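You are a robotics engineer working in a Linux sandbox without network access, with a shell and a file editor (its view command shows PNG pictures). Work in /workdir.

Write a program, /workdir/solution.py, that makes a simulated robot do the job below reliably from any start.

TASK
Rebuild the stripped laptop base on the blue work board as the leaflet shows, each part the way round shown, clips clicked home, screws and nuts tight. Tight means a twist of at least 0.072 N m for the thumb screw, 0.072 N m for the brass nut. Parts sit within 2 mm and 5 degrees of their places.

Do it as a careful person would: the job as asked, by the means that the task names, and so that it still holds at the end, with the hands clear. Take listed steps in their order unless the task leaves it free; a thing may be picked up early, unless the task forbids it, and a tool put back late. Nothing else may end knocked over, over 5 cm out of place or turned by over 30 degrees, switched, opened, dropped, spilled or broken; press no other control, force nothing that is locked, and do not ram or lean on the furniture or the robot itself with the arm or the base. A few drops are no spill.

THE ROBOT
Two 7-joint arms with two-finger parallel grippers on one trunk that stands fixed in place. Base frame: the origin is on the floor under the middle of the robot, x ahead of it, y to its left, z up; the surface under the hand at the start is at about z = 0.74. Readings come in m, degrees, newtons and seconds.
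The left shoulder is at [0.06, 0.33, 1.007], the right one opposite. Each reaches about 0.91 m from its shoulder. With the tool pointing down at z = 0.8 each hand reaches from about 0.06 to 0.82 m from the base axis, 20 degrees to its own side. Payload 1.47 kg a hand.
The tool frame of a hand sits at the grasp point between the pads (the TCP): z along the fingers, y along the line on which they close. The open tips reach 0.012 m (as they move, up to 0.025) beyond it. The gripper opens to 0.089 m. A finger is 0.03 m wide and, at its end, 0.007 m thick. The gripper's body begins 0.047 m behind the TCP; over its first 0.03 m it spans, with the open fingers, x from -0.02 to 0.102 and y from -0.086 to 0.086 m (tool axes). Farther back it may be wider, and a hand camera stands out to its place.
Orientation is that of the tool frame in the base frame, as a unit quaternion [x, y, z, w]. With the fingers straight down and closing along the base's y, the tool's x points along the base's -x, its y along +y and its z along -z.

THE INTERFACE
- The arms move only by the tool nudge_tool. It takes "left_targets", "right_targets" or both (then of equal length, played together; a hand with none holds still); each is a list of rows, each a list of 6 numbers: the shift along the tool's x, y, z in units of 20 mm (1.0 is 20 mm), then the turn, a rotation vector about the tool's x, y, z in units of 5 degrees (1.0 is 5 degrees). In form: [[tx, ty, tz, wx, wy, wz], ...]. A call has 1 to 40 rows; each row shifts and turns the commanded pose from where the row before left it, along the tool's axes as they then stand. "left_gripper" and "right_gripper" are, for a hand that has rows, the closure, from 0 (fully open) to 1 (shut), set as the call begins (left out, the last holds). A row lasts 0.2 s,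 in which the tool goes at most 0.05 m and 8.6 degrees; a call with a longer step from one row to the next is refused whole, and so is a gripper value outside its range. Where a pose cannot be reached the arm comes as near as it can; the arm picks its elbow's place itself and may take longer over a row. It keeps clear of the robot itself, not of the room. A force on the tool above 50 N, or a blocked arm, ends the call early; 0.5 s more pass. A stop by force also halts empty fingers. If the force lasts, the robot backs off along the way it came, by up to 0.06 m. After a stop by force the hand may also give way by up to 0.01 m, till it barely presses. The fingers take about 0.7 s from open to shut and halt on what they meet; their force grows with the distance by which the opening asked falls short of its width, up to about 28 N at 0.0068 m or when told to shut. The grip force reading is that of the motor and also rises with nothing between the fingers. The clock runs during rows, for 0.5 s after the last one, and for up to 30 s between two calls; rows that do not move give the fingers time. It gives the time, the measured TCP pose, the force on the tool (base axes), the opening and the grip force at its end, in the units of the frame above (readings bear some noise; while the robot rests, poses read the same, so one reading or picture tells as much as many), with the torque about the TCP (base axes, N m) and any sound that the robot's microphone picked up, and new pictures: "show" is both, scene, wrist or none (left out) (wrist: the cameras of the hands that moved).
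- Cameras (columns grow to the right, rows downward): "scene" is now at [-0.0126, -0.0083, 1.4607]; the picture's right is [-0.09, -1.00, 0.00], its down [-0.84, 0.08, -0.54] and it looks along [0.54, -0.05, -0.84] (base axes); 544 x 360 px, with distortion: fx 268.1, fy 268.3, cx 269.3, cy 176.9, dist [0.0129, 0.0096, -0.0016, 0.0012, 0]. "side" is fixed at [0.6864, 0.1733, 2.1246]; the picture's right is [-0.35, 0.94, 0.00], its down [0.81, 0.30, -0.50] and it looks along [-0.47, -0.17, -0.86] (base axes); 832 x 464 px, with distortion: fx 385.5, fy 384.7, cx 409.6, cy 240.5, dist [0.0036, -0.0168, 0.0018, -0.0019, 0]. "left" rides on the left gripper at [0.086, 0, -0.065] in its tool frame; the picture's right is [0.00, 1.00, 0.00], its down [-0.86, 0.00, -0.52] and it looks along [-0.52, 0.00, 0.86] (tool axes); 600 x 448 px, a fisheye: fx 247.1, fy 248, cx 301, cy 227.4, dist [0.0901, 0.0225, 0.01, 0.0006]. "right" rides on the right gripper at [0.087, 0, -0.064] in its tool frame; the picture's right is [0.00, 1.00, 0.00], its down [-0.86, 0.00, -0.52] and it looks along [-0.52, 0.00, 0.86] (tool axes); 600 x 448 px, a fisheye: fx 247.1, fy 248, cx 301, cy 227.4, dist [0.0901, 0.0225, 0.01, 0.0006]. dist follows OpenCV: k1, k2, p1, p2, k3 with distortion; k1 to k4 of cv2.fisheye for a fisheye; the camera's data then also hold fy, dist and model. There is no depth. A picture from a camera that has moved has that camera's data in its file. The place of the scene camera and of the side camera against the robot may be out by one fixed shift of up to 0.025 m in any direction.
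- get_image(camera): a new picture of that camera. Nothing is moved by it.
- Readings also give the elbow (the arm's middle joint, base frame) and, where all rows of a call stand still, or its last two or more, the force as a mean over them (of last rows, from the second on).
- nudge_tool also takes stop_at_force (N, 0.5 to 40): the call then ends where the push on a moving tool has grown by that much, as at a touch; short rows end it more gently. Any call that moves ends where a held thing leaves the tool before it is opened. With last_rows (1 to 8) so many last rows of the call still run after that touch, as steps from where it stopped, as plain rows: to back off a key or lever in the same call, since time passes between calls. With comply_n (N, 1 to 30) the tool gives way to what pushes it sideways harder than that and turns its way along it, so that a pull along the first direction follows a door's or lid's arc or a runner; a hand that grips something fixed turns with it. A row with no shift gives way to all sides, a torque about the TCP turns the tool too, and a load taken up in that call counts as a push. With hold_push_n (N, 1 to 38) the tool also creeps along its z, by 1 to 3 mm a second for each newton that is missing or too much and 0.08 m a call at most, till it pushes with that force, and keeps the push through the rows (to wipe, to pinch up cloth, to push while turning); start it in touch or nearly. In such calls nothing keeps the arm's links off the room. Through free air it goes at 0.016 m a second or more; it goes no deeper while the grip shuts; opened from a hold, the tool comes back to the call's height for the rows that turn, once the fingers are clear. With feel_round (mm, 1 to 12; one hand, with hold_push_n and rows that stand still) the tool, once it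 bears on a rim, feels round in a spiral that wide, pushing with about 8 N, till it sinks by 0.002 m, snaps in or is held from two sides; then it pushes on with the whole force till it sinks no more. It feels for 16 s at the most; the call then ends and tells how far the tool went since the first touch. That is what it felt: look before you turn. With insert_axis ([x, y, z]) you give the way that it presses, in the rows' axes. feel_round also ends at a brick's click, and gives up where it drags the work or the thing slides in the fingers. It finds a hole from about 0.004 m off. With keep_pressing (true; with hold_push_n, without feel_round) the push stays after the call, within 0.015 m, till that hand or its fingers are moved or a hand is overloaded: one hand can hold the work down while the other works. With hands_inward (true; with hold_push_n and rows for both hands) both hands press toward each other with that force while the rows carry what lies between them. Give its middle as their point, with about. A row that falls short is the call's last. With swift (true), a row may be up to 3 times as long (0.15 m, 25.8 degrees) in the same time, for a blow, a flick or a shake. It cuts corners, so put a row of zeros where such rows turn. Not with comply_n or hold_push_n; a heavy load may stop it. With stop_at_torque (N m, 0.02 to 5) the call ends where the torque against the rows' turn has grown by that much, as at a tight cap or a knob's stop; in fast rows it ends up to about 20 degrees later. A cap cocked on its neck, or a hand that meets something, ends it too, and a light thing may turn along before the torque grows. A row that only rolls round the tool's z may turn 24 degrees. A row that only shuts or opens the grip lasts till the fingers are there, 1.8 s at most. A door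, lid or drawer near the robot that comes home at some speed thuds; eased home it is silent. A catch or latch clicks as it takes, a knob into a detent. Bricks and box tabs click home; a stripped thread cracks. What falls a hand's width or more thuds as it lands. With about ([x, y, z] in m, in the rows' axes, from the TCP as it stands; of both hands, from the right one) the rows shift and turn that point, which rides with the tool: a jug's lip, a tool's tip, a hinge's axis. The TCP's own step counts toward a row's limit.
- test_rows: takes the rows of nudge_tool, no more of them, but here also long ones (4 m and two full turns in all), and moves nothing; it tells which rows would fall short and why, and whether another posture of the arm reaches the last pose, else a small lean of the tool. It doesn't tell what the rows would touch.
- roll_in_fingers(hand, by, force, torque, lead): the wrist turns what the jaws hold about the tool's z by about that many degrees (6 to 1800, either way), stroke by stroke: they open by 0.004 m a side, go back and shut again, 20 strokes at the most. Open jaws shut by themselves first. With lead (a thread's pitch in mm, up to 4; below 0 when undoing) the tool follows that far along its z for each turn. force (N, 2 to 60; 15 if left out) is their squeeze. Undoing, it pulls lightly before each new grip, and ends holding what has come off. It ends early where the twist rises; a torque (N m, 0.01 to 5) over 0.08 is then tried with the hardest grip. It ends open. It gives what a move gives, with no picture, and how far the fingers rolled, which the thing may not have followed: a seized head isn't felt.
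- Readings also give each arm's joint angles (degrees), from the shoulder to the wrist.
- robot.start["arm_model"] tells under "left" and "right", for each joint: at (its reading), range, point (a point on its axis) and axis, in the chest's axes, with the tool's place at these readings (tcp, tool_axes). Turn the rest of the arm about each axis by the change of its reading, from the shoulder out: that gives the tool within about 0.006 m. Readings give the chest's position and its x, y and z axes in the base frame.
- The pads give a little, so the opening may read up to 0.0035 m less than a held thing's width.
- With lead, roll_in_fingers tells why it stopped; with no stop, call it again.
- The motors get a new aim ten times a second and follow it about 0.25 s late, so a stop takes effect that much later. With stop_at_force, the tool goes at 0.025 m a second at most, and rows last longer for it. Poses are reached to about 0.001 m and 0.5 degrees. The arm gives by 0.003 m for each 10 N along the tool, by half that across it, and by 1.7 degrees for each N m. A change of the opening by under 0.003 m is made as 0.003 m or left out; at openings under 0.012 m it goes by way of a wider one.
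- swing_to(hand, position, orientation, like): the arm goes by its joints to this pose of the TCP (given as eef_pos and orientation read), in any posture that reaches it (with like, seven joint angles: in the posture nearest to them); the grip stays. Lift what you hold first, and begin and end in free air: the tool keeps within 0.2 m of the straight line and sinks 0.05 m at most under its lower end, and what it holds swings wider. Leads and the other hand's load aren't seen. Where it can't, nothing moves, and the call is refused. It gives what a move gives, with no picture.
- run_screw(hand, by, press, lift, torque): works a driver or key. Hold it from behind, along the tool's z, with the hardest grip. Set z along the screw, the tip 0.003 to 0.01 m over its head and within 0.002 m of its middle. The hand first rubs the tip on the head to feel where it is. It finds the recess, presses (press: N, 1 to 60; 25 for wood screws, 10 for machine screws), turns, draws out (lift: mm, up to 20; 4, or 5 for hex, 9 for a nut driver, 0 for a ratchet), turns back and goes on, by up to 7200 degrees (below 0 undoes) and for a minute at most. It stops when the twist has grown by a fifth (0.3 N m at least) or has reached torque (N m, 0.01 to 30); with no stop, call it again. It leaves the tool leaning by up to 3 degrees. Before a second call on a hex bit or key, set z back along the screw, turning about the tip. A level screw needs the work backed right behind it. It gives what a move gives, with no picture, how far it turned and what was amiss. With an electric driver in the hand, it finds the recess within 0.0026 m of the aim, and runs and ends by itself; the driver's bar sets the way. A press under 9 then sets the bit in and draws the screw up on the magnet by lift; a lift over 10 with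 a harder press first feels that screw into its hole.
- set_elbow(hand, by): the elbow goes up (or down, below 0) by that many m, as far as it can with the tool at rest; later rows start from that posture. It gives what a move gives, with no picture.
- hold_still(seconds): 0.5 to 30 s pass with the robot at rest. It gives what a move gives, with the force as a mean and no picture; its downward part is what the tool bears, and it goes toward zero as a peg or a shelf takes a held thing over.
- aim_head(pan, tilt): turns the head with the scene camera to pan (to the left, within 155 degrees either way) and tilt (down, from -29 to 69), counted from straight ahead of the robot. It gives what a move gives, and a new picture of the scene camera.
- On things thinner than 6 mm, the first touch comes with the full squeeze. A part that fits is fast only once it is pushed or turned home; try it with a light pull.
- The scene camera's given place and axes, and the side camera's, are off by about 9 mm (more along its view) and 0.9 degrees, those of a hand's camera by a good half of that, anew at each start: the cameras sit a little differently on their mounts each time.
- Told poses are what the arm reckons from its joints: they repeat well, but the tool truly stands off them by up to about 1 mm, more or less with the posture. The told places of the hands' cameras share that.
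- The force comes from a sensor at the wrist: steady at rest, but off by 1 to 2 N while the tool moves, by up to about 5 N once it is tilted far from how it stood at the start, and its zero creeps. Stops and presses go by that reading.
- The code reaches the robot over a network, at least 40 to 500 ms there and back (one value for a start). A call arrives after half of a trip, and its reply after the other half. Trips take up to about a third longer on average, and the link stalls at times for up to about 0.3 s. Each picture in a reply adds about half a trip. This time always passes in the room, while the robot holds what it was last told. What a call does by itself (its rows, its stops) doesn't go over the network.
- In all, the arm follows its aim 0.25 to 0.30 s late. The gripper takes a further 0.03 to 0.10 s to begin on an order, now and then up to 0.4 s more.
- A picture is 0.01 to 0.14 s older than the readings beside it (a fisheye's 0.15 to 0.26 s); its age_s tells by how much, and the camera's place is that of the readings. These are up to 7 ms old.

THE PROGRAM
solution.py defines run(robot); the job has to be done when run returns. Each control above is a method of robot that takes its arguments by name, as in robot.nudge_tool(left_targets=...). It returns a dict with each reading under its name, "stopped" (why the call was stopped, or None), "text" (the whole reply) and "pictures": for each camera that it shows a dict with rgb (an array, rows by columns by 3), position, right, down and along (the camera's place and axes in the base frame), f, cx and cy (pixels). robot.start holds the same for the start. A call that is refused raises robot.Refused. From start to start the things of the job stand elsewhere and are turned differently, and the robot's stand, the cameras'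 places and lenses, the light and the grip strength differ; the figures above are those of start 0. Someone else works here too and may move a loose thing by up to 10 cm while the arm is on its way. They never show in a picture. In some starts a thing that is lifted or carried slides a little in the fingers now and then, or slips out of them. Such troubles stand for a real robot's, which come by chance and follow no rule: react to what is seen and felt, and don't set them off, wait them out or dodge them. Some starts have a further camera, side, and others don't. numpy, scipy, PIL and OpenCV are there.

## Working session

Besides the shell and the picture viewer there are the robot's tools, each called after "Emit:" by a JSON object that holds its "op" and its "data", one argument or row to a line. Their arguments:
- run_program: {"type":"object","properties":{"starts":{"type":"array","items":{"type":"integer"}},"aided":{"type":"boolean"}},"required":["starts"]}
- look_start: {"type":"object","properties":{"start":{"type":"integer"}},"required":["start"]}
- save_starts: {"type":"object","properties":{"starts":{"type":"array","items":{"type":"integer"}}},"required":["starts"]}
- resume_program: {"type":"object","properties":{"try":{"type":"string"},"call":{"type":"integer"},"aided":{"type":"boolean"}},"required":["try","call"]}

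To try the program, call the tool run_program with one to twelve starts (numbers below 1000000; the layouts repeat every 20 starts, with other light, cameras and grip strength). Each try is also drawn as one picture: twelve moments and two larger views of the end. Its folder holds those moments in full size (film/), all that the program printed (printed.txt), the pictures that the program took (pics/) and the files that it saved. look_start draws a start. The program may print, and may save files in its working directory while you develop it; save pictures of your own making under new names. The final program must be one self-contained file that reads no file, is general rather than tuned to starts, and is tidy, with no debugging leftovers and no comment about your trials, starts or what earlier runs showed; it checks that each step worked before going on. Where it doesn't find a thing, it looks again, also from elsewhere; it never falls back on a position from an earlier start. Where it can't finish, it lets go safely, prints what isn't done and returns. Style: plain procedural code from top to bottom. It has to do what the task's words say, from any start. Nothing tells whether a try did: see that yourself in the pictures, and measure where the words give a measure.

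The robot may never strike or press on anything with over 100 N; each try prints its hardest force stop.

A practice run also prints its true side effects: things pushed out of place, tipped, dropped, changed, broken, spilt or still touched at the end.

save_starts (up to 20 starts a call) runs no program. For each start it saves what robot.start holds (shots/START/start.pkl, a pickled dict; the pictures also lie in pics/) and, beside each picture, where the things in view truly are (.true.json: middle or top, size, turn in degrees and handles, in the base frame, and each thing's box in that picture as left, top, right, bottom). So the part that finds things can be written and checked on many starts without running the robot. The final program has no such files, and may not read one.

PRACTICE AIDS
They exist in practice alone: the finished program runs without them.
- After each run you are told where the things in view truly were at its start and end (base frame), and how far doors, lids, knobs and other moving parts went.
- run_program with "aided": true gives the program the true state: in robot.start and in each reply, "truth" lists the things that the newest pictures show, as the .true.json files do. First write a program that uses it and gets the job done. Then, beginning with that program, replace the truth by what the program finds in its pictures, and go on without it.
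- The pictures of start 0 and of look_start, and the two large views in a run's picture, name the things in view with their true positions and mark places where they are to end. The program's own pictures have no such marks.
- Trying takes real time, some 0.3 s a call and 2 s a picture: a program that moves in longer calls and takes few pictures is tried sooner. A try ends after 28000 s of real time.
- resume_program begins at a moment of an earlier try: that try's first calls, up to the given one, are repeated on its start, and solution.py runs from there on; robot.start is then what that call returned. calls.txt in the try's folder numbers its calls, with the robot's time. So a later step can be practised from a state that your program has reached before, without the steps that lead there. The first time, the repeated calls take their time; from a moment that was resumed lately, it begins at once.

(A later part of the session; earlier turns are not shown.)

```bash
cd /workdir; cat dev/p2_models.py dev/p2b_colour.py; head -c 1500 dev/p2c_tones.py; cat dev/p3_fit.py
```

```text
# ---------------------------------------------------------------- shapes of the things

def prism(ring, z0, z1, top, side=None, place=np.eye(4)):
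    """A convex solid: an anticlockwise outline raised from z0 to z1. With z0 == z1 it is a print."""
    ring = np.array(ring, float)
    count = len(ring)
    along = unit(np.roll(ring, -1, 0) - ring)
    normals = np.r_[np.c_[along[:, 1], -along[:, 0], np.zeros(count)], [[0, 0, 1], [0, 0, -1]]]
    printed = z0 == z1
    upper = carry(place, np.c_[ring, np.full(count, z1 + 0.02 * printed)])
    lower = carry(place, np.c_[ring, np.full(count, z0)])
    normals = normals @ place[:3, :3].T
    edges = []
    for i in range(count):
        j = (i + 1) % count
        edges.append((upper[i], upper[j], normals[-2], normals[-2] if printed else normals[i], True))
        if not printed:
            edges.append((lower[i], lower[j], normals[-1], normals[i], True))
            edges.append((lower[j], upper[j], normals[i], normals[j], normals[i] @ normals[j] < 0.6))
    corners = np.r_[upper, lower]
    middle = (corners.min(0) + corners.max(0)) / 2
    return {"normals": normals, "limits": np.sum(normals * np.r_[upper, upper[:1], lower[:1]], 1),
            "colours": [side or top] * count + [top, side or top], "edges": edges, "corners": corners,
            "middle": middle, "radius": np.linalg.norm(corners - middle, axis=1).max(), "printed": printed}


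def arc(x, y, radius, first, last, count):
    angles = np.radians(np.linspace(first, last, count))
    return list(zip(x + radius * np.cos(angles), y + radius * np.sin(angles)))


def box(x0, x1, y0, y1, z0, z1, top, side=None, corner=0.0):
    ring = [(x1, y1), (x0, y1), (x0, y0), (x1, y0)]
    if corner:
        inset = [(x1 - corner, y1 - corner), (x0 + corner, y1 - corner), (x0 + corner, y0 + corner), (x1 - corner, y0 + corner)]
        ring = [p for i, (x, y) in enumerate(inset) for p in arc(x, y, corner, 90 * i, 90 * i + 90, 4)]
    return prism(ring, z0, z1, top, side)


def disc(x, y, radius, z0, z1, top, side=None, place=np.eye(4)):
    count = 24 if radius > 3 else 12
    return prism(arc(x, y, radius * (1 + 3.3 / count ** 2), 0, 360 - 360 / count, count), z0, z1, top, side, place)


def oval(half_length, radius, z, colour):
    return prism(arc(0, half_length - radius, radius, 0, 180, 9) + arc(0, radius - half_length, radius, 180, 360, 9), z, z, colour)


def pipe(points, z, radius, colour):
    solids = []
    for (x0, y0), (x1, y1) in zip(points, points[1:]):
        place = shift(x0, y0, z) @ turn("z", math.degrees(math.atan2(y1 - y0, x1 - x0))) @ turn("y", 90)
        solids.append(disc(0, 0, radius, -0.4, math.hypot(x1 - x0, y1 - y0) + 0.4, colour, place=place))
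    return solids


def guides(x0, x1, y0, y1, z0, z1, leg, colour):
    """Four angles round the corners of a rectangle."""
    solids = []
    for x, inward_x in ((x0, 1), (x1, -1)):
        for y, inward_y in ((y0, 1), (y1, -1)):
            for length_x, length_y in ((leg, 0), (0, leg)):
                solids.append(box(*sorted([x - 2 * inward_x, x + length_x * inward_x]),
                                  *sorted([y - 2 * inward_y, y + length_y * inward_y]), z0, z1, colour))
    return solids


SHAPES = {
    "base": [
        box(-105, 105, -150, 150, -3, 0, "shell"),
        box(55, 97, -62, 130, 0, 0, "panel"), box(42, 94, -130, -78, 0, 0, "panel"),
        box(-76, 38, -145, 34.5, 0, 0, "panel"), box(-68, 22, 47, 113.5, 0, 0, "panel"),
        box(-57, 13, 98, 104, 0, 1.6, "black"), box(-57, 13, 56, 62, 0, 1.6, "black"),
        box(17.5, 20.5, 65, 95, 0, 5.5, "any"), box(28, 42, 80, 90, 0, 4.4, "plastic"),
        box(-55, 5, 141, 145.5, 0, 4.4, "plastic"), box(27, 45.7, 128.2, 149, 0, 4.3, "any"),
        *[disc(x, y, 4, 0, 4.4, "plastic") for x, y in ((35, 98), (35, 72), (1, 128), (-51, 128))],
        *[disc(x, y, 3.4, 0, 7, "plastic") for x, y in ((28, -138), (6, -20), (-46, -20), (-54, -100), (-8, -92))],
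        *[disc(x, y, 4.9, 0, 7, "plastic") for x, y in ((28, 22), (-64, -138))],
        *[disc(x, y, 2, 0, 13, "any") for x, y in ((28, 22), (-64, -138))],
        *[disc(-90, y, 2.2, 0, 9, "any") for y in (130, 70, -70, -130)],
        *[box(x - 4.4, x + 4.4, y - 4.4, y + 4.4, 0, 7, "brass", "plastic", 1.5) for x, y in ((28, -66), (-64, 22))],
        *guides(52, 100, -66.5, 134.5, 0, 6.8, 16, "plastic"), *guides(39.7, 96.3, -132.3, -75.7, 0, 5.2, 10, "plastic"),
        *guides(-61.4, 17.4, 52.6, 107.4, 0, 5.5, 10, "plastic"),
        *[box(x0, x1, y, y + 2.7, 0, 11.4, "shell") for x0, x1, y in ((48.5, 105, 147.3), (-105, -64, 147.3), (0, 105, -150), (-105, -47, -150))],
        box(102.3, 105, -150, -67, 0, 11.4, "shell"), box(95, 105, 140, 150, 0, 14.3, "shell"), box(95, 105, -150, -145, 0, 14.3, "shell"),
        *[box(*sorted([x * x0, x * 113.5]), *sorted([y * y0, y * 158.5]), -3, 3.5, "shell")
          for x in (1, -1) for y in (1, -1) for x0, y0 in ((106, 120.5), (75, 151))]],
    "fan": [
        prism(arc(10, 10, 18, 0, 90, 8) + [(-28, 28), (-28, -28), (28, -28)], 0, 10, "casing", "black"),
        disc(-1, 1, 16.7, 10, 10, "black"),
        box(-39, -28, -8, 8, 0, 3, "cream")],
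    "speaker": [
        box(-8, 8, -24, 24, 0, 13, "black", corner=2),
        box(-6, 6, 24, 35, 0, 4.5, "blue"), box(-6, 6, -35, -24, 0, 4.5, "blue"),
        disc(0, 29.7, 2.3, 4.5, 4.5, "hole"), disc(0, -29.7, 2.3, 4.5, 4.5, "hole"),
        oval(15.4, 5.6, 13.2, "trim"), oval(12.9, 3.9, 13.21, "black")],
    "drive": [
        box(-39, 39, -27, 27, 0, 8, "white", "black", corner=2),
        box(23, 33, -22, 22, 8, 8, "blue"),
        box(35, 39, -13, 13, 8, 8, "gold")],
    "switch card": [
        box(-8, 8, -18, 18, 0, 2, "orange", corner=2),
        box(-7, 7, -7, 7, 2, 9, "steel"),
        disc(0, 0, 4, 9, 9, "black"),
        disc(0, 13, 1.75, 2, 2, "hole"), disc(0, -13, 1.75, 2, 2, "hole")],
    "port card": [
        box(-32, 32, -11, 11, 0, 1.6, "red", corner=2),
        box(3, 17, -3, 11, 1.6, 8.6, "steel"), box(-17, -3, -3, 11, 1.6, 8.6, "steel"),
        disc(26, -6, 1.8, 1.6, 1.6, "hole"), disc(-26, -6, 1.8, 1.6, 1.6, "hole")],
    "jack": [
        box(-7, 7, -8, 8, 0, 13, "black"),
        box(-7, 7, 2.2, 8, 13, 13, "orange"),
        box(-5, -1, -7.8, -4.4, 13, 13, "red"),
        disc(0, 6.5, 4.6, 8, 8, "orange", place=turn("z", 180) @ turn("x", 90)),
        disc(0, 6.5, 2.6, 8.01, 8.01, "hole", place=turn("z", 180) @ turn("x", 90))],
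    "mainboard": [
        box(-54, 54, -88, 88, 0, 1.6, "green", corner=3),
        *[disc(x, y, 5.2, 1.6, 1.6, "ring") for x, y in ((46, 80), (-46, 80), (46, -8), (-46, -80))],
        box(13, 35, 8, 68, 1.6, 4.6, "bed"), box(-39, -17, 8, 68, 1.6, 4.6, "bed"),
        box(39.8, 43.6, 11, 65, 1.6, 5.1, "cream"), box(-12.4, -8.6, 11, 65, 1.6, 5.1, "cream"),
        box(-10, 30, -54, -14, 1.6, 4.8, "cream"),
        box(-44.5, -23.5, -38, -14, 1.6, 4.6, "bed"),
        disc(-32, -59, 10, 1.6, 3.6, "bed"), box(-38, -26, -61, -57, 3.6, 3.6, "gold"),
        box(35.4, 44, -48.6, -19.6, 1.6, 8.6, "plastic"),
        box(7, 15, -88, -74, 1.6, 7.6, "steel"), box(-10, 5, -88, -74, 1.6, 8.6, "steel"), box(-28, -13, -88, -74, 1.6, 13.6, "steel"),
        *[disc(10, y, 3, 1.6, 8, "brass") for y in (-6, -62)], *[disc(10, y, 1.4, 8, 13, "steel") for y in (-6, -62)],
        *guides(8.7, 39.3, 3.7, 72.3, 1.6, 6.6, 7, "steel"), *guides(-43.3, -12.7, 3.7, 72.3, 1.6, 6.6, 7, "steel"),
        *guides(-47.8, -20.2, -41.3, -10.7, 1.6, 6.5, 6, "steel")],
    "screw": [
        disc(0, 0, 5.8, 1, 10, "knurl"), disc(0, 0, 4, 0, 1, "knurl"), disc(0, 0, 1.4, -5, 0, "knurl")],
    "processor": [
        prism([(17.5, 17.5), (-11.5, 17.5), (-17.5, 11.5), (-17.5, -17.5), (17.5, -17.5)], 0, 1.5, "green"),
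        prism([(-6.5, 17.5), (-11.5, 17.5), (-17.5, 11.5), (-17.5, 6.5)], 1.5, 1.5, "gold"),
        box(-11, 12.6, -12.6, 11, 1.5, 2.7, "white", corner=1.5)],
    "heat sink": [
        box(-16.7, 16.7, -19.7, 19.7, 0, 2, "copper", corner=1),
        box(-6, 6, 19.7, 34, 0, 1.6, "steel"), box(-6, 6, -34, -19.7, 0, 1.6, "steel"),
        disc(0, 28, 1.9, 1.6, 1.6, "hole"), disc(0, -28, 1.9, 1.6, 1.6, "hole"),
        box(51, 100, -52.3, -42, -17, 1.5, "fins"),
        *pipe([(-13, 0), (16, 0), (28, -2.5), (35, -9), (38, -19), (39, -33), (43, -43), (54, -47), (100, -47)], 4.5, 2.7, "copper")],
    "nut": [
        disc(0, 0, 6.3, 0, 10, "brass", "dull brass"),
        disc(0, 0, 1.7, 10, 10, "hole"), disc(0, 0, 1.7, 0, 0, "hole", place=turn("x", 180))],
    "memory": [
        box(-15, 15, -34, 34, 0, 3, "green"),
        box(11, 15, -31.5, 9, 3, 3, "gold"), box(11, 15, 13, 32, 3, 3, "gold"),
        *[box(-12.4, 6.5, y - 6.5, y + 6.5, 3, 4.2, "black") for y in (-24, -8, 8, 24)]],
    "cell": [disc(0, 0, 10, 0, 3.2, "white", "steel")],
    "radio card": [
        box(-13.5, 13.5, -15, 15, 0, 1.4, "blue"),
        box(9.5, 13.5, -13.5, 13.5, 1.4, 1.4, "any"),
        box(-10, 7, -12, 12, 1.4, 2.9, "white")],
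    "battery": [
        box(-23.5, 23.5, -100, 100, 0, 18, "black", corner=1),
        box(-18.1, 18.1, -22, 78.3, 18, 18, "white"), box(-18.1, 18.1, 78.3, 92.2, 18, 18, "red"),
        box(-23.5, -17, -76, -54, 18, 18, "gold")],
    "board": [box(-198, 138, -430, 440, -11, -3, "board")],
    "sticker": [box(-6.5, 6.5, -45, 45, 0, 0.1, "cream")],
    "foam": [
        box(-11, 11, -45, 45, 0, 9, "pink"),
        disc(0, 25, 1.7, 9, 9, "hole"), disc(0, -25, 1.7, 9, 9, "hole")],
}


# The ways in which a thing can lie, if there are more than one.
LIES = {
    "speaker": [np.eye(4), turn("y", 25), turn("y", 90)],
    "jack": [np.eye(4), turn("y", 90), turn("y", -90), turn("x", 90), turn("x", -90), turn("y", 180)],
    "nut": [np.eye(4), turn("y", 90)],
    "screw": [turn("y", 90)],
    "heat sink": [np.eye(4), spin([-4, -9, 0])],
}

# The turn about its own upright axis after which a thing looks the same again, if less than a full turn.
PERIODS = {"switch card": 180, "foam": 180, "sticker": 180}

# Turns after which a thing looks much the same, so that they have to be tried out.
QUARTERS = [turn("z", angle) for angle in (90, 180, 270)]
LOOKALIKES = {
    "fan": QUARTERS, "processor": QUARTERS, "radio card": QUARTERS, "switch card": [], "cell": [],
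    "heat sink": [spin([8, 0, 0]), spin([-8, 0, 0]), spin([0, 8, 0]), spin([0, -8, 0])],
    "speaker": [turn("y", angle) for angle in (25, -25, 90, -90, 180)],
    "jack": [spin(vector) for vector in Rotation.create_group("O").as_rotvec(degrees=True)],
    "screw": [turn("z", angle) @ turn("y", 90) for angle in range(0, 360, 30)] + [np.eye(4), turn("y", 180)],
    "nut": [turn("z", angle) @ turn("y", 90) for angle in range(0, 180, 30)] + [np.eye(4)],
}


def corners_of(solids, pose=np.eye(4)):
    return carry(pose, np.concatenate([solid["corners"] for solid in solids]))


def middle_of(name, pose):
    return carry(pose, SHAPES[name][0]["middle"])


# ---------------------------------------------------------------- colours

# Usual brightness, blueness and greenness of each material, then the spread of each.
COLOURS = {
    "any": (0.00, 0.10, 0.00, 0.90, 0.70, 0.30),
    "hole": (-0.80, 0.10, 0.00, 0.55, 0.70, 0.18),
    "shell": (-0.85, 0.05, -0.01, 0.38, 0.07, 0.03),
    "panel": (0.39, 0.05, 0.02, 0.14, 0.04, 0.02),
    "plastic": (-0.22, 0.09, 0.01, 0.38, 0.05, 0.03),
    "casing": (0.39, 0.11, 0.03, 0.12, 0.05, 0.02),
    "black": (-0.75, 0.20, 0.00, 0.33, 0.13, 0.03),
    "bed": (-0.50, 0.16, 0.02, 0.25, 0.06, 0.06),
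    "cream": (0.35, 0.00, 0.05, 0.25, 0.13, 0.04),
    "blue": (0.03, 0.96, 0.06, 0.23, 0.14, 0.04),
    "trim": (0.20, 0.12, 0.01, 0.30, 0.05, 0.02),
    "steel": (0.20, 0.10, 0.02, 0.42, 0.15, 0.06),
    "knurl": (0.08, 0.17, 0.01, 0.36, 0.10, 0.02),
    "white": (0.56, 0.17, 0.00, 0.15, 0.04, 0.02),
    "gold": (0.23, -0.38, 0.15, 0.25, 0.18, 0.05),
    "orange": (0.07, -0.72, 0.15, 0.21, 0.17, 0.05),
    "red": (-0.17, -0.59, -0.35, 0.19, 0.21, 0.08),
    "green": (-0.13, 0.28, 0.30, 0.27, 0.09, 0.09),
    "ring": (0.09, -0.16, 0.02, 0.38, 0.27, 0.03),
    "copper": (0.05, -0.59, -0.03, 0.29, 0.16, 0.03),
    "fins": (-0.77, -0.33, -0.09, 0.37, 0.36, 0.06),
    "brass": (0.00, -0.45, 0.18, 0.40, 0.18, 0.07),
    "pink": (0.35, -0.06, -0.16, 0.20, 0.05, 0.02),
    "board": (-0.10, 0.73, 0.02, 0.20, 0.06, 0.02),
    "table": (-0.16, 0.11, 0.01, 0.17, 0.06, 0.02),
    "dull brass": (-0.45, -0.20, 0.14, 0.35, 0.30, 0.06),
}
COLOUR_NAMES = list(COLOURS)
COLOUR_TABLE = np.array(list(COLOURS.values()), np.float32)


def tones_of(picture):
    """Brightness, blueness and greenness of each pixel, in light that is evened out by the blue board's colour."""
    small = cv2.resize(picture, None, fx=0.125, fy=0.125, interpolation=cv2.INTER_AREA) + 4
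    logs = np.log(small)
    blueness = logs[..., 2] - logs[..., 0]
    board = (blueness > 0.45) & (blueness < 1.2) & (small[..., 1] > 40) & (small[..., 1] > small[..., 0] * 1.2)
    gains = np.ones(3)
    if board.sum() > 20:
        middle = np.median(logs[board], 0)
        board &= np.abs(logs - middle).max(2) < 0.5
        weight = cv2.GaussianBlur(board.astype(np.float32), (0, 0), 7)
        shading = cv2.GaussianBlur((logs - middle).mean(2) * board, (0, 0), 7) / (weight + 0.05)
        gains = np.exp(-cv2.resize(shading, picture.shape[1::-1]))[..., None] * (np.array([75, 115, 165]) / np.exp(middle))
    red, green, blue = np.log(picture * gains + 10).astype(np.float32).transpose(2, 0, 1)
    return np.dstack([(red + green + blue) / 3 - 4.8, blue - red, green - (red + blue) / 2])


def likeness(tones, colours):
    table = COLOUR_TABLE[colours]
    return 0.1 + 0.9 * np.exp(-0.25 * np.sum(((tones - table[..., :3]) / table[..., 3:]) ** 2, -1))


def density(tones, middle, spread):
    """A bell with long tails: how usual these tones are for a colour."""
    return (1 + np.sum(((tones - middle) / spread) ** 2, -1) / 5) ** -4 / np.prod(spread, -1)


# ---------------------------------------------------------------- fitting a shape to pictures

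def cast(solids, eye, targets):
    """First solid face on the line from the eye to each target: its colour, and the share of the way to it."""
    lines = targets - eye
    lengths = np.linalg.norm(lines, axis=1)
    nearest = np.full(len(targets), np.inf)
    colours = np.full(len(targets), COLOUR_NAMES.index("any"))
    for solid in solids:
        to_middle = solid["middle"] - eye
        near = np.flatnonzero(to_middle @ to_middle - (lines @ to_middle / lengths) ** 2 <= solid["radius"] ** 2)
        if len(near) == 0:
            continue
        rates = lines[near] @ solid["normals"].T
        rates[np.abs(rates) < 1e-9] = 1e-9
        shares = (solid["limits"] - solid["normals"] @ eye) / rates
        entries = np.where(rates < 0, shares, -np.inf)
        faces = entries.argmax(1)
        entry = entries.max(1)
        hit = (entry > 0) & (entry < np.where(rates > 0, shares, np.inf).min(1)) & (entry < nearest[near])
        nearest[near[hit]] = entry[hit]
        colours[near[hit]] = np.array([COLOUR_NAMES.index(c) for c in solid["colours"]])[faces[hit]]
    return colours, nearest


def in_sight(view, points, blockers=()):
    """Which points lie in the usable part of the picture with no finger or other blocker before them."""
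    pixels = project(view, points)
    height, width = view["tones"].shape[:2]
    seen = (pixels[:, 0] > 5) & (pixels[:, 0] < width - 6) & (pixels[:, 1] > 5) & (pixels[:, 1] < height - 6)
    if view["model"] == "fisheye":
        seen &= (np.hypot(pixels[:, 0] - width / 2, pixels[:, 1] - height / 2) < 0.49 * width) & (pixels[:, 1] < 0.87 * height)
    for solids, pose in list(view["blockers"]) + list(blockers):
        back = inverse(pose)
        seen &= cast(solids, carry(back, view["pose"][:3, 3]), carry(back, points))[1] > 1
    return seen


def outline(solids, pose, view, blockers=(), most=450):
    """Points on the edges that the view shows, with each edge's direction and the colours to both sides."""
    eye = carry(inverse(pose), view["pose"][:3, 3])
    start, end, first, second, sharp = (np.array(column) for column in zip(*[e for s in solids for e in s["edges"]]))
    faces_first, faces_second = np.sum((eye - start) * first, 1) > 0, np.sum((eye - start) * second, 1) > 0
    shown = (faces_first != faces_second) | (faces_first & sharp)
    start, end = start[shown], end[shown]
    lengths = np.linalg.norm(end - start, axis=1)
    pixel = np.linalg.norm(start.mean(0) - eye) / view["f"]
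    steps = np.arange(0.3 * pixel, lengths.sum(), max(1.2 * pixel, lengths.sum() / (2 * most)))
    index = np.searchsorted(np.cumsum(lengths), steps)
    along = unit(end - start)[index]
    points = end[index] - along * (np.cumsum(lengths)[index] - steps)[:, None]
    distances = np.linalg.norm(points - eye, axis=1)
    aside = unit(np.cross(along, points - eye)) * (distances / view["f"])[:, None]
    colours, shares = cast(solids, eye, np.r_[points - 1.2 * aside, points + 1.2 * aside, points - 0.2 * aside, points + 0.2 * aside])
    colours, shares = colours.reshape(4, -1), shares.reshape(4, -1)
    keep = (shares[2:].min(0) > 1 - 1.5 / distances) & (colours[0] != colours[1]) & np.all(colours[:2] == colours[2:], 0)
    keep &= in_sight(view, carry(pose, points), blockers)
    return points[keep], along[keep], aside[keep], colours[0, keep], colours[1, keep]


def edge_strengths(solids, pose, view, reach, blockers=()):
    """For each outline point, how much the picture looks like that edge at steps along its normal."""
    points, along, aside, before, after = outline(solids, pose, view, blockers)
    if len(points) < 8:
        return None
    pixels = project(view, carry(pose, points))
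    tangents = unit(project(view, carry(pose, points + 0.1 * along)) - pixels)
    normals = np.c_[-tangents[:, 1], tangents[:, 0]]
    normals *= np.sign(np.sum(normals * (project(view, carry(pose, points + aside)) - pixels), 1))[:, None]
    steps = np.arange(-reach - 2, reach + 2.01, 0.5)
    line = pixels[:, None] + normals[:, None] * steps[:, None]
    grey = sum(sample(view["picture"], line + tangents[:, None] * k) for k in (-0.8, 0, 0.8)) / 3
    slopes = np.linalg.norm(grey[:, 5:-3] - grey[:, 3:-5], axis=2)
    tones = sample(view["tones"], line)
    match = 1.0
    for near, far, colours, beyond in ((tones[:, :-8], tones[:, 8:], before, after), (tones[:, 8:], tones[:, :-8], after, before)):
        match = match * likeness(near, colours[:, None])
        match[beyond == 0] *= 1.05 - 0.6 * likeness(far[beyond == 0], colours[beyond == 0, None])
    return {"points": points, "pixels": pixels, "normals": normals, "steps": steps[4:-4], "slopes": slopes,
            "strengths": slopes / (slopes + 12) * match}


def edge_offsets(edges, expected, reach):
    """The likeliest place of each edge along its normal, to a fraction of a pixel, and its weight."""
    slopes, steps = edges["slopes"], edges["steps"]
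    peaks = np.zeros(slopes.shape, bool)
    peaks[:, 1:-1] = (slopes[:, 1:-1] >= slopes[:, :-2]) & (slopes[:, 1:-1] > slopes[:, 2:])
    rated = edges["strengths"] * peaks / (1 + ((steps - expected[:, None]) / reach) ** 4)
    rows, best = np.arange(len(slopes)), np.clip(rated.argmax(1), 1, len(steps) - 2)
    left, middle, right = slopes[rows, best - 1], slopes[rows, best], slopes[rows, best + 1]
    return steps[best] + 0.25 * np.clip((left - right) / np.minimum(left - 2 * middle + right, -1e-6), -1, 1), rated[rows, best]


def common_offset(edges, reach):
    """The shift of the whole outline in the picture that suits all edges best, as offsets along the normals."""
    grid = np.arange(-reach, reach + 0.1, 0.75)
    shifts = np.array([(u, v) for u in grid for v in grid if math.hypot(u, v) <= reach])
    offsets = edges["normals"] @ shifts.T
    columns = np.clip(np.rint((offsets - edges["steps"][0]) * 2).astype(int), 0, len(edges["steps"]) - 1)
    totals = np.take_along_axis(edges["strengths"], columns, 1).sum(0)
    return offsets[:, np.argmax(totals * (1 - 0.1 * np.sum(shifts ** 2, 1) / reach ** 2))]


def adjust(scene, spreads, reaches, searches=True):
    """Least squares on edges. scene(values) lists (solids, pose, view, blockers); spreads are the values' priors.

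    Returns the values and the share of outline points that ended on an edge of the picture."""
    spreads = np.array(spreads, float)
    values, agreement = np.zeros(len(spreads)), 0.0
    for stage, reach in enumerate(reaches):
        found = []
        for number, (solids, pose, view, blockers) in enumerate(scene(values)):
            edges = edge_strengths(solids, pose, view, reach + 1, blockers)
            if edges:
                rough = searches and stage == 0
                expected = common_offset(edges, reach) if rough else np.zeros(len(edges["points"]))
                offsets, weights = edge_offsets(edges, expected, min(reach, 2.5) if rough else reach)
                found.append((number, edges, offsets, weights))
        if not found:
            return values, 0.0

        def misses(trial):
            placed = scene(trial)
            return np.concatenate([np.sum((project(placed[n][2], carry(placed[n][1], e["points"])) - e["pixels"]) * e["normals"], 1) - o
                                   for n, e, o, _ in found])

        weights = np.concatenate([w for *_, w in found])
        errors = misses(values)
        rates = np.array([(misses(values + 0.01 * step) - errors) / 0.01 for step in np.eye(len(values))]).T
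        change = np.zeros(len(values))
        for softness in np.geomspace(reach, max(0.4, reach / 4), 5):
            trust = 2 * weights / (1 + ((errors + rates @ change) / softness) ** 2)
            change = -np.linalg.solve((rates.T * trust) @ rates + np.diag(spreads ** -2), (rates.T * trust) @ errors + values / spreads ** 2)
        values = values + change
        agreement = float(np.mean(np.minimum(weights / 0.15, 1) * np.exp(-(errors + rates @ change) ** 2)))
    return values, agreement


def fit(solids, pose, views, spreads, reaches=(6, 3, 2, 1.5), axes=np.eye(4), blockers=()):
    """Refines a pose. The spreads limit its shifts along and turns about the given axes, through its middle."""
    corners = np.concatenate([s["corners"] for s in solids])
    pivot = shift(*carry(pose, corners.mean(0)))
    pivot[:3, :3] = axes[:3, :3]
    local = inverse(pivot) @ pose

    def moved(values):
        return pivot @ shift(*values[:3]) @ spin(values[3:]) @ local

    values, agreement = adjust(lambda v: [(solids, moved(v), view, blockers) for view in views], spreads, reaches)
    return moved(values), agreement
```

```bash
cd /workdir; cat dev/p5_look.py dev/p6_calib.py dev/devhead.py dev/e1.py dev/data.py dev/view.py
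```

```text
# ---------------------------------------------------------------- looking for things

def lines_of_sight(view):
    """The direction in which each pixel looks, in the camera's axes."""
    angles = np.radians(np.arange(0, 88 if view["model"] == "fisheye" else 60, 0.25))
    ahead = np.c_[np.sin(angles), 0 * angles, np.cos(angles)]
    radii = (project({**view, "pose": np.eye(4)}, ahead)[:, 0] - view["cx"]) / view["f"]
    rows, columns = np.indices(view["picture"].shape[:2])
    x, y = (columns - view["cx"]) / view["f"], (rows - view["cy"]) / view["fy"]
    radius = np.hypot(x, y) + 1e-9
    angle = np.interp(radius, radii, angles)
    return np.dstack([x / radius * np.sin(angle), y / radius * np.sin(angle), np.cos(angle)]).astype(np.float32)


def colour_density(tones, colours):
    table = COLOUR_TABLE[colours]
    return density(tones, table[..., :3], table[..., 3:])


def ground_density(tones):
    """How usual each pixel's tones are for bare board or table, going by the pixels round it."""
    coarse = cv2.medianBlur(np.clip(tones[::4, ::4] * 64 + 128.5, 0, 255).astype(np.uint8), 13)
    coarse = (coarse.astype(np.float32) - 128) / 64
    grounds = [COLOUR_NAMES.index(c) for c in ("board", "table")]
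    likes = [np.clip(2.5 * likeness(coarse, c) - 0.5, 0, 1).astype(np.float32) for c in grounds]
    total = np.ones(tones.shape[:2], np.float32)
    for ground, like in zip(grounds, likes):
        weight = cv2.GaussianBlur(like, (0, 0), 1.5)
        local = cv2.GaussianBlur(coarse * like[..., None], (0, 0), 1.5) / (weight[..., None] + 1e-6)
        local, weight, other = (cv2.resize(image, tones.shape[1::-1]) for image in (local, weight, 1 - np.maximum(*likes)))
        lit = density(tones, local, np.float32([0.08, 0.05, 0.03]))
        shaded = density(tones, local - np.float32([0.2, 0, 0]), np.float32([0.16, 0.06, 0.03]))
        total += np.minimum(4 * weight, 1) * (0.7 * lit + 0.2 * shaded) + 0.4 * other * colour_density(tones, ground)
    return total


def make_view(camera, picture):
    view = {key: picture[key] for key in ("f", "fy", "cx", "cy", "dist", "model")}
    view.update(camera=camera, pose=shift(*1000 * np.array(picture["position"])), blockers=[], picture=picture["rgb"].astype(np.float32))
    view["pose"][:3, :3] = np.array([picture["right"], picture["down"], picture["along"]]).T
    view["tones"] = tones_of(view["picture"])
    if camera in HANDS:
        view["tool"] = tool_pose(camera)
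        view["pose"] = view["tool"] @ world["mounts"].setdefault(camera, inverse(view["tool"]) @ view["pose"])
        view["blockers"] = [(fingers(gap_of(camera), 0.6), view["tool"])]
    if camera not in world["rays"]:
        world["rays"][camera] = lines_of_sight(view)
    return view


def look(camera):
    return make_view(camera, ask("get_image", camera=camera)["pictures"][camera])


def covered(solids, pose, view, step=1):
    """The rows and columns of the pixels that a shape covers, and its colours there."""
    height, width = view["tones"].shape[:2]
    pixels = project(view, corners_of(solids, pose))
    margin = 2 + 0.1 * np.ptp(pixels, axis=0).max()
    low, high = np.maximum(pixels.min(0) - margin, 0).astype(int), np.minimum(pixels.max(0) + margin, [width, height]).astype(int)
    rows, columns = (grid.ravel() for grid in np.mgrid[low[1]:max(high[1], low[1]):step, low[0]:max(high[0], low[0]):step])
    camera = inverse(pose) @ view["pose"]
    colours, shares = cast(solids, camera[:3, 3], carry(camera, world["rays"][view["camera"]][rows, columns]))
    hit = np.isfinite(shares)
    return rows[hit], columns[hit], colours[hit]


def usual_of(view):
    """For each pixel, how well it is explained without a further thing; 0 where the view shows nothing of use."""
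    if "usual" not in view:
        view["usual"] = ground_density(view["tones"])
        rays = world["rays"][view["camera"]][::4, ::4]
        seen = in_sight(view, carry(view["pose"], 400 * rays.reshape(-1, 3))).reshape(rays.shape[:2])
        view["usual"] *= cv2.resize(seen.astype(np.uint8), view["usual"].shape[::-1], interpolation=cv2.INTER_NEAREST)
    return view["usual"]


def explain(name, pose, views, sure=30.0):
    """Marks a known thing in the views, so that it is not taken for another."""
    for view in views:
        usual = usual_of(view)
        rows, columns, colours = covered(SHAPES[name], pose, view, 2 if name in ("base", "mainboard") else 1)
        for colour in np.unique(colours):
            mask = np.zeros(usual.shape, np.uint8)
            mask[rows[colours == colour], columns[colours == colour]] = 1
            mask = (cv2.dilate(mask, np.ones((5, 5))) > 0) & (usual > 0)
            usual[mask] = np.maximum(usual[mask], 2 * colour_density(view["tones"][mask], colour) + sure)


def evidence(view, rows, columns, colours):
    """How much better these pixels suit the given colours than what is expected there anyway."""
    usual = usual_of(view)[rows, columns]
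    return np.clip(np.log((colour_density(view["tones"][rows, columns], colours) + 0.3) / (usual + 1e-3)), -3, 3) * (usual > 0)


def pixels_at(view, points):
    height, width = view["tones"].shape[:2]
    pixels = np.rint(project(view, points)).astype(int)
    return np.clip(pixels[..., 1], 0, height - 1), np.clip(pixels[..., 0], 0, width - 1)


def stencil(name, lie):
    """A lying thing seen from above: points with their colours and weights. Those round its rim weigh against it."""
    solids = SHAPES[name]
    corners = corners_of(solids, lie)
    lie = shift(*-middle_of(name, lie)[:2], -corners[:, 2].min()) @ lie
    low, high = corners_of(solids, lie).min(0), corners_of(solids, lie).max(0)
    step = math.sqrt(np.prod(high[:2] - low[:2]) / {"heat sink": 500, "base": 400}.get(name, 40 + 1.2 * max(high - low)))
    x, y = np.meshgrid(*[np.arange(-2.5 * step, h - l + 3 * step, step) + l for l, h in zip(low[:2], high[:2])])
    floor, eye = np.c_[x.ravel(), y.ravel(), 0 * x.ravel()], np.array([0, 0, 5000.0])
    colours, shares = cast(solids, carry(inverse(lie), eye), carry(inverse(lie), floor))
    inside = np.isfinite(shares)
    away = cv2.distanceTransform((~inside).reshape(x.shape).astype(np.uint8), cv2.DIST_L2, 3).ravel()
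    rim = (away > 1.5) & (away < 2.5) if step < 3 else (away > 0) & (away < 1.5)
    floor[:, 2] = np.where(inside, 5000 * (1 - shares), high[2] / 2)
    counts = np.bincount(colours[inside])
    weights = counts[colours[inside]] ** -0.4
    return {"lie": lie, "points": np.r_[floor[inside], floor[rim]], "size": np.sort(high[:2] - low[:2]),
            "colours": np.r_[colours[inside], np.full(rim.sum(), counts.argmax())],
            "weights": np.r_[weights / weights.sum(), np.full(rim.sum(), -1 / rim.sum())]}


def rate_places(pattern, places, view, level):
    """How well a stencil suits a view at each place, given as x, y and yaw."""
    cos, sin = np.cos(np.radians(places[:, 2:])), np.sin(np.radians(places[:, 2:]))
    x, y, z = pattern["points"].T
    points = np.stack([places[:, :1] + cos * x - sin * y, places[:, 1:2] + sin * x + cos * y, level + z + 0 * cos], -1)
    marks = evidence(view, *pixels_at(view, points), pattern["colours"])
    return np.where(pattern["weights"] < 0, np.maximum(marks, 0), marks) @ pattern["weights"]


def view_costs(views, points):
    """For each view and point, a figure that is low where the point is seen from near and from above."""
    costs = []
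    for view in views:
        lines = view["pose"][:3, 3] - points
        seen = usual_of(view)[pixels_at(view, points)] > 0
        for dx, dy in ((15, 15), (15, -15), (-15, 15), (-15, -15)):
            seen = seen * (1 - 0.2 * (usual_of(view)[pixels_at(view, points + [dx, dy, 0])] == 0))
        costs.append(np.sum(lines ** 2, 1) / np.maximum(lines[:, 2], 1) / (seen + 1e-6))
    return np.array(costs)


def candidates(name, views, centre, extent, level, count, variety=2):
    """The likeliest rough poses of a thing that lies at about this level, within an extent of the centre.

    For each way of lying it gives up to count poses, and up to variety of them at any one spot."""
    poses = []
    for lie in LIES.get(name, [np.eye(4)]):
        pattern = stencil(name, lie)
        step = min(max(2.5, pattern["size"][0] / 5), 6 if name == "heat sink" else 30)
        steps = np.array([step, step, min(30, math.degrees(2.2 * step / pattern["size"][1]))])
        x, y = np.meshgrid(*[np.arange(-e, e + step / 2, step) + c for c, e in zip(centre, extent)])
        points = np.c_[x.ravel(), y.ravel(), np.full(x.size, level + 5)]
        costs = view_costs(views, points)
        found, chosen = [], []
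        for number, view in enumerate(views):
            mine = points[(costs.argmin(0) == number) & (costs.min(0) < 1e4)]
            spots = mine[:, None] + np.array([(u, v, 0) for u in (-1, 0, 1) for v in (-1, 0, 1)]) * step * 1.2
            marks = np.max([evidence(view, *pixels_at(view, spots), c) for c in set(pattern["colours"])], 0)
            mine = mine[np.mean(marks > 0.4, 1) > 0.4]
            places = np.array([(*point[:2], yaw) for point in mine for yaw in np.arange(0, 360, steps[2])]).reshape(-1, 3)
            if len(places):
                ratings = np.concatenate([rate_places(pattern, places[i:i + 2000], view, level) for i in range(0, len(places), 2000)])
                found += [(ratings[i], places[i], view) for i in np.argsort(-ratings)[:1000] if ratings[i] > -0.3]
        for _, place, view in sorted(found, key=lambda item: -item[0]):
            near = [other for other in chosen if math.dist(other[:2], place[:2]) < 5 + 0.55 * pattern["size"][1]]
            if len(chosen) < count and len(near) < variety and all(abs(wrap(other[2] - place[2], PERIODS.get(name, 360))) > 55 for other in near):
                chosen.append(place)
                for share in 0.5 ** np.arange(1, math.log2(step) + 1):
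                    trials = place + share * steps * (np.indices((5, 5, 3)).reshape(3, -1).T - [2, 2, 1])
                    place = trials[rate_places(pattern, trials, view, level).argmax()]
                poses.append(shift(*place[:2], level) @ turn("z", place[2]) @ pattern["lie"])
    return poses


def best_views(name, pose, views, count):
    costs = view_costs(views, middle_of(name, pose)[None])[:, 0]
    return [views[i] for i in np.argsort(costs)[:count] if costs[i] < 2.2 * costs.min()]


def suitability(name, pose, views):
    """How well the colours of the views suit a thing at this pose, less how far its main colour spills over its rim."""
    step = 3 if name in ("base", "mainboard", "battery") else 1
    marks, spills = [], []
    for view in views:
        rows, columns, colours = covered(SHAPES[name], pose, view, step)
        seen = usual_of(view)[rows, columns] > 0
        if seen.sum() > 15:
            mask = np.ones(view["usual"].shape, np.uint8)
            mask[rows, columns] = 0
            away = cv2.distanceTransform(mask, cv2.DIST_L2, 3)
            marks.append(evidence(view, rows[seen], columns[seen], colours[seen]))
            spills.append(evidence(view, *np.nonzero((away > 1.5 + step) & (away < 4 + step)), np.bincount(colours).argmax()))
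    return float(np.concatenate(marks).mean() - np.maximum(np.concatenate(spills), 0).mean()) if marks else -3.0


def sighting_of(name, pose, views):
    """Fits a thing to the views, from a rough pose, and rates the result."""
    eye = views[0]["pose"][:3, 3] - middle_of(name, pose)
    if len(views) > 1:
        lifts = [shift(*eye * rise / eye[2]) @ pose for rise in (0, -8, -4, 4, 8, 14)]
        pose = max(lifts, key=lambda lifted: suitability(name, lifted, views[1:]))
    reach = max(3.5, 2.5 * views[0]["f"] / np.linalg.norm(eye))
    pose, agreement = fit(SHAPES[name], pose, views, [3, 3, 3, 6, 6, 6] if len(views) > 1 else [3, 3, 1, 3, 3, 6], (reach, reach, 2.5, 1.5))
    return {"name": name, "pose": pose, "rating": suitability(name, pose, views) + 4 * agreement}


def find(name, views, centre, extent, level, count=4, variety=2):
    """Sightings of a thing, the best first."""
    poses = candidates(name, views, centre, extent, level, count, variety)
    return sorted((sighting_of(name, pose, best_views(name, pose, views, 3)) for pose in poses), key=lambda sighting: -sighting["rating"])


def examine(name, views, point, extent=14):
    """Sightings of the thing at a point, the best first, with all the poses that look alike tried out."""
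    sightings = find(name, views, point[:2], (extent, extent), point[2] - SHAPES[name][0]["middle"][2], 2, 2)
    if sightings:
        pose, middle = sightings[0]["pose"], shift(*SHAPES[name][0]["middle"])
        near = best_views(name, pose, views, 4)
        for change in LOOKALIKES.get(name, [turn("z", 180)]):
            other = pose @ middle @ change @ inverse(middle)
            if name in ("screw", "nut"):
                other = shift(*middle_of(name, pose)) @ change @ inverse(middle)
            sightings.append(sighting_of(name, other, near))
    return sorted(sightings, key=lambda sighting: -sighting["rating"])


# ---------------------------------------------------------------- calibrating the hand cameras

def remounted(view, mount):
    return {**view, "pose": view["tool"] @ mount}


def solve_mount(views, base):
    """How a hand's camera really sits, and where the base lies, from views of the base at several wrist angles."""
    solids, mount, spreads = SHAPES["base"], world["mounts"][views[0]["camera"]], np.array([8, 8, 8, 1, 1, 1, 20, 20, 0.05, 0.1, 0.1, 5])
    marks = np.array([(60, 0, 0), (-60, 0, 0), (0, -120, 0), (0, 60, 0)])

    def changed(values):
        return mount @ shift(*values[:3]) @ spin(values[3:6]), base @ shift(*values[6:9]) @ spin(values[9:])

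    def misses(values):
        trial, pose = changed(values)
        gaps = [carry(view["tool"] @ trial @ from_camera, marks) - carry(pose, marks) for view, from_camera in seen]
        return np.r_[np.ravel(gaps), values / spreads]

    def scene(values):
        trial, pose = changed(values)
        return [(solids, pose, remounted(view, trial), ()) for view in views]

    for _ in range(2):
        seen = []
        for view in (remounted(view, mount) for view in views):
            guesses = [base] + candidates("base", [view], base[:2, 3], (30, 30), base[2, 3] - 3, 1)
            pose, agreement = max((fit(solids, guess, [view], [8, 8, 8, 1.5, 1.5, 2], (16, 8, 4, 2, 1.5)) for guess in guesses), key=lambda f: f[1])
            if agreement > 0.45:
                seen.append((view, inverse(view["pose"]) @ pose))
        mount, base = changed(least_squares(misses, np.zeros(12), loss="soft_l1", f_scale=0.5).x)
    values, agreement = adjust(scene, [3, 3, 3, 1, 1, 1, 3, 3, 0.01, 0.05, 0.05, 1], (3, 2, 1.5), False)
    return (*changed(values), agreement * len(seen) / len(views))

import pickle, time, traceback, zlib, base64
np.set_printoptions(precision=2, suppress=True, linewidth=200)
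DEV = {"calls": 0, "pics": 0, "t0": time.time(), "keys": set()}
def show(x):
    if isinstance(x, np.ndarray) and x.shape == (4, 4): return f"[{x[:3,3]} r{rotation_of(x).round(1)}]"
    if isinstance(x, (float, np.floating)): return f"{x:.2f}"
    return str(x)
def note(*items):
    with open("log.txt", "a") as f: f.write(f"{DEV['calls']:4d} p{DEV['pics']:03d} {world['readings']['time']:6.1f} " + " ".join(show(x) for x in items) + "\n")
_ask = ask
def ask(control, **arguments):
    DEV["calls"] += 1
    reply = _ask(control, **arguments)
    with open("replies.txt", "a") as f: f.write(f"#{DEV['calls']} {control} { {k: (len(v) if 'targets' in k else v) for k, v in arguments.items()} }\n{reply['text']}\n")
    odd = [l for l in reply["text"].splitlines() if not l.startswith(("time", "left_", "right_", "chest", "head pan", "left joints", "right joints", "taken", "stopped in row")) and l.strip()]
    if odd and control != "get_image": note("   !!", control, " | ".join(odd)[:300])
    return reply
_look = look
def look(camera):
    view = _look(camera)
    DEV["pics"] += 1
    keep = {k: v for k, v in view.items() if k not in ("picture", "tones", "usual")}
    keep["png"] = cv2.imencode(".png", view["picture"].astype(np.uint8))[1]
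    keep["things"] = world.get("things"); keep["gap"] = gap_of(camera) if camera in HANDS else 0
    pickle.dump(keep, open(f"p{DEV['pics']:03d}.pkl", "wb"))
    return view
def save_state(tag):
    pickle.dump({**{k: v for k, v in world.items() if k not in ("robot", "rays", "readings")}, "dev": dict(DEV), "arm_model": world["readings"]["arm_model"]}, open(f"state_{tag}.pkl", "wb"))
    note("STATE", tag, "real", round(time.time() - DEV["t0"]))
def begin(robot, state=None):
    world.update(robot=robot, readings=dict(robot.start), mounts={}, rays={})
    if state:
        state = pickle.loads(zlib.decompress(base64.b64decode(state)))
        DEV.update(state.pop("dev"), t0=time.time()); world["readings"].setdefault("arm_model", state.pop("arm_model")); world.update(state)
def layout(robot):
    return min(range(20), key=lambda i: np.abs(np.array(LEFT0[i]) - robot.start["left_eef_pos"][:2]).sum() + np.abs(np.array(RIGHT0[i]) - robot.start["right_eef_pos"][:2]).sum())
LEFT0=[[0.4585, 0.0592], [0.443, 0.1347], [0.4449, 0.1281], [0.3911, 0.2476], [0.4453, 0.123], [0.4014, 0.2306], [0.4541, 0.4521], [0.3797, 0.2662], [0.4179, 0.3115], [0.4389, 0.1459], [0.4365, 0.153], [0.4457, 0.1246], [0.5137, 0.3527], [0.3791, 0.0994], [0.4695, 0.2282], [0.4174, 0.1999], [0.4487, 0.1146], [0.4032, 0.2276], [0.4194, 0.1954], [0.3621, 0.1504]]
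RIGHT0=[[0.4277, -0.3881], [0.3568, -0.1607], [0.3937, -0.2439], [0.3893, -0.0488], [0.4071, -0.2205], [0.431, -0.1688], [0.4607, -0.0426], [0.4325, -0.1648], [0.3814, -0.0894], [0.396, -0.2402], [0.4288, -0.1741], [0.4361, -0.1571], [0.4603, -0.0446], [0.4003, -0.2313], [0.4591, -0.1857], [0.4308, -0.1716], [0.4291, -0.3414], [0.4617, -0.1922], [0.4502, -0.1084], [0.537, -0.2983]]
def run(robot):
    begin(robot)
    todo = {0: [0, 1, 2], 1: [3, 4, 5], 6: [6, 18, 0], 10: [7, 10, 11], 13: [7, 14, 16], 19: [7, 17, 15], 3: [0, 18, 1], 16: [18, 3, 6]}[layout(robot)]
    try:
        take_stock(); save_state("stock")
        for i in todo:
            note("STEP", i, STEPS[i][0]); print(STEPS[i][0], do_step(STEPS[i])); save_state(i)
    except Exception:
        traceback.print_exc()
import sys,glob,pickle,time,json,re; sys.path.insert(0,'/workdir/dev')
import core
from core import *
import view as V
np.set_printoptions(precision=2,suppress=True,linewidth=170)
O={0:(0,0),1:(-50,100),11:(-50,100),2:(100,50),3:(100,200),4:(-50,150),5:(50,150),8:(50,150),12:(50,150),6:(0,200),18:(0,200),7:(100,150),9:(50,50),10:(100,100),15:(100,100),17:(100,100),13:(-50,0),14:(50,100),16:(100,0),19:(0,50)}
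def true_base(s): return shift(490+O[s%20][0],-80+O[s%20][1],751)
def begin(start):
    world.clear(); world.update(readings=dict(start),mounts={},rays={})
def load(run,pat='v*.pkl'):
    out=[]
    for f in sorted(glob.glob(f'/workdir/runs/{run}/{pat}')):
        p,r=pickle.load(open(f,'rb')); world['readings'].update(r); n=f.split('/')[-1][:-4]
        v=make_view(n.split('_')[-1],p); v['name']=n; v['rgb']=p['rgb']; out.append(v)
    return out
def overlay(view,items,c,size,N=300,g=0.75):
    p=dict(view,rgb=view['picture'].astype(np.uint8),position=view['pose'][:3,3]/1000,right=view['pose'][:3,0],down=view['pose'][:3,1],along=view['pose'][:3,2])
    c=np.array(c)/1000; size/=1000
    im=V.fv(p,c,size,size/N,g); o,ex,ey,n=V.facing(p,c,size,size/N); d=c-p['position']; d/=np.linalg.norm(d)
    for solids,pose in items:
        pts=carry(pose,outline(solids,pose,view)[0])/1000
        r=pts-p['position']; q=p['position']+r*((c-p['position'])@d/(r@d))[:,None]-o
        for u,v in zip(q@ex/(ex@ex),q@ey/(ey@ey)):
            if 0<=u<n-1 and 0<=v<n-1: im[int(v+.5),int(u+.5)]=(255,0,255)
    return im
NAMES={'laptop speaker':'speaker','red port card':'port card','orange switch card':'switch card','laptop mainboard':'mainboard','socket processor':'processor','laptop heat sink':'heat sink','laptop fan':'fan','power jack':'jack','small drive':'drive','thumb screw':'screw','brass nut':'nut','laptop memory':'memory','radio card':'radio card','clock cell':'cell','long battery':'battery'}
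def truth(s):
    out=[]
    for f in glob.glob(f'/workdir/shots/{s%20}/pics/*.true.json'):
        for t in json.load(open(f))['things']:
            n=[v for k,v in NAMES.items() if k in t['name'] or t['name'].endswith(v)]
            if n and not any(o[0]==n[0] and math.dist(o[1],np.array(t['centre'])*1000)<3 for o in out): out.append((n[0],np.array(t['centre'])*1000,t.get('yaw'),t.get('tilt')))
    return out
def box_middle(name,pose):
    c=corners_of(SHAPES[name]); return carry(pose,(c.min(0)+c.max(0))/2)
def survey008(s):
    M=pickle.load(open('/workdir/dev/mounts008.pkl','rb')); run=f'008_start{s}'; begin(pickle.load(open(f'/workdir/runs/{run}/start.pkl','rb')))
    for h in HANDS: world['mounts'][h]=M[s,h][0]
    return load(run),M[s,'left'][1]
import sys,glob,pickle; sys.path.insert(0,'/workdir/dev')
from base import *
def cal(run='005_start0'): return pickle.load(open(f'/workdir/dev/cal_{run}.pkl','rb'))
def byname(P,n): return [p for p in P if p['name']==n][0]
def visible(p,c):
    px=project(p,c); return px[1]>15 and np.hypot(px[0]-300,px[1]-227)<280 and (px[1]<255 or (abs(px[0]-300)<80 and px[1]<330))
def nearest(P,c,n=1):
    Q=[p for p in P if visible(p,c)]
    return sorted(Q,key=lambda p:np.linalg.norm(np.array(p['position'])-c))[:n]
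def ticks(im,c,size,res,step=10,o=(0,0)):
    im=im.copy();h,w=im.shape[:2]
    for x in range(int(np.ceil((c[0]-o[0]-size[0]/2)*1000/step))*step,int((c[0]-o[0]+size[0]/2)*1000)+1,step):
        v=int(round((h-1)/2-(x/1000+o[0]-c[0])/res)); cv2.line(im,(0,v),(8,v),(255,255,0)); cv2.putText(im,str(x),(9,v+4),0,0.38,(255,255,0))
        for y in range(int(np.ceil((c[1]-o[1]-size[1]/2)*1000/step))*step,int((c[1]-o[1]+size[1]/2)*1000)+1,step):
            u=int(round((w-1)/2-(y/1000+o[1]-c[1])/res)); cv2.circle(im,(u,v),1,(255,0,255),-1)
    for y in range(int(np.ceil((c[1]-o[1]-size[1]/2)*1000/step))*step,int((c[1]-o[1]+size[1]/2)*1000)+1,step):
        u=int(round((w-1)/2-(y/1000+o[1]-c[1])/res)); cv2.line(im,(u,0),(u,8),(255,255,0)); cv2.putText(im,str(y),(u-12,20),0,0.38,(255,255,0))
    return im
def gam(im,g=0.7): return (255*(im/255.)**g).astype(np.uint8)
def pv(p,c,size,res,step=10,o=(0,0),g=0.75):
    im=ticks(gam(plan_view(p,c,size,res),g),c,size,res,step,o)
    d=(np.array(p['position'])-c)*1000
    cv2.putText(im,f"{p.get('name','')} z{c[2]*1000:.0f} cam {d[0]:.0f},{d[1]:.0f},{d[2]:.0f}",(30,im.shape[0]-5),0,0.4,(0,255,255))
    return im
def sheet(ims,cols,path='/tmp/a.png'):
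    h=max(i.shape[0] for i in ims);w=max(i.shape[1] for i in ims)
    ims=[np.pad(i,((0,h-i.shape[0]+2),(0,w-i.shape[1]+2),(0,0))) for i in ims]
    while len(ims)%cols: ims.append(ims[0]*0)
    cv2.imwrite(path,np.vstack([np.hstack(ims[i:i+cols]) for i in range(0,len(ims),cols)])[:,:,::-1])
def mosaic(P,c,size,res):
    w,h=int(size[1]/res),int(size[0]/res); u,v=np.meshgrid(np.arange(w),np.arange(h))
    X=np.stack([c[0]+((h-1)/2-v)*res,c[1]+((w-1)/2-u)*res,np.full(u.shape,c[2])],-1)
    best=np.full((h,w),1e9); out=np.zeros((h,w,3),np.uint8)
    for p in P:
        px=project(p,X).astype(np.float32); d=np.linalg.norm(X-p['position'],axis=2)
        ok=(px[...,1]>5)&(px[...,1]<255)&(np.hypot(px[...,0]-300,px[...,1]-227)<280)&(d<best)
        out[ok]=cv2.remap(p['rgb'],px[...,0],px[...,1],cv2.INTER_CUBIC)[ok]; best[ok]=d[ok]
    return out
def allcal(runs=('005_start0','006_start0')):
    out=[]
    for k,r in enumerate(runs):
        for p in cal(r):
            p['name']='abcdefg'[k]+p['name'][1:]; out.append(p)
    return out
def facing(p,c,size,res):
    c=np.array(c,float); d=c-p['position']; d/=np.linalg.norm(d)
    up=np.array([0,0,1.]) if d[2]>-0.97 else np.array([1.,0,0])
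    ex=np.cross(d,up); ex/=np.linalg.norm(ex); ey=np.cross(d,ex)
    n=int(size/res); return c-(ex+ey)*res*(n-1)/2,ex*res,ey*res,n
def fv(p,c,size,res,g=0.75):
    o,ex,ey,n=facing(p,c,size,res)
    im=gam(warp(p,o,ex,ey,n,n,cv2.INTER_LANCZOS4),g); d=(np.array(p['position'])-c)*1000
    cv2.putText(im,f"{p.get('name','')} {d[0]:.0f},{d[1]:.0f},{d[2]:.0f}",(3,n-5),0,0.4,(0,255,255)); return im
def spread(P,c,n):
    c=np.array(c); Q=nearest(P,c,14); u=lambda p:(np.array(p['position'])-c)/np.linalg.norm(np.array(p['position'])-c)
    out=[max(Q,key=lambda q:u(q)[2]**3/np.linalg.norm(np.array(q['position'])-c))]
    while len(out)<n:
        out.append(max(Q,key=lambda q:min(np.linalg.norm(u(q)-u(o)) for o in out)/np.linalg.norm(np.array(q['position'])-c)**2))
    return out
```

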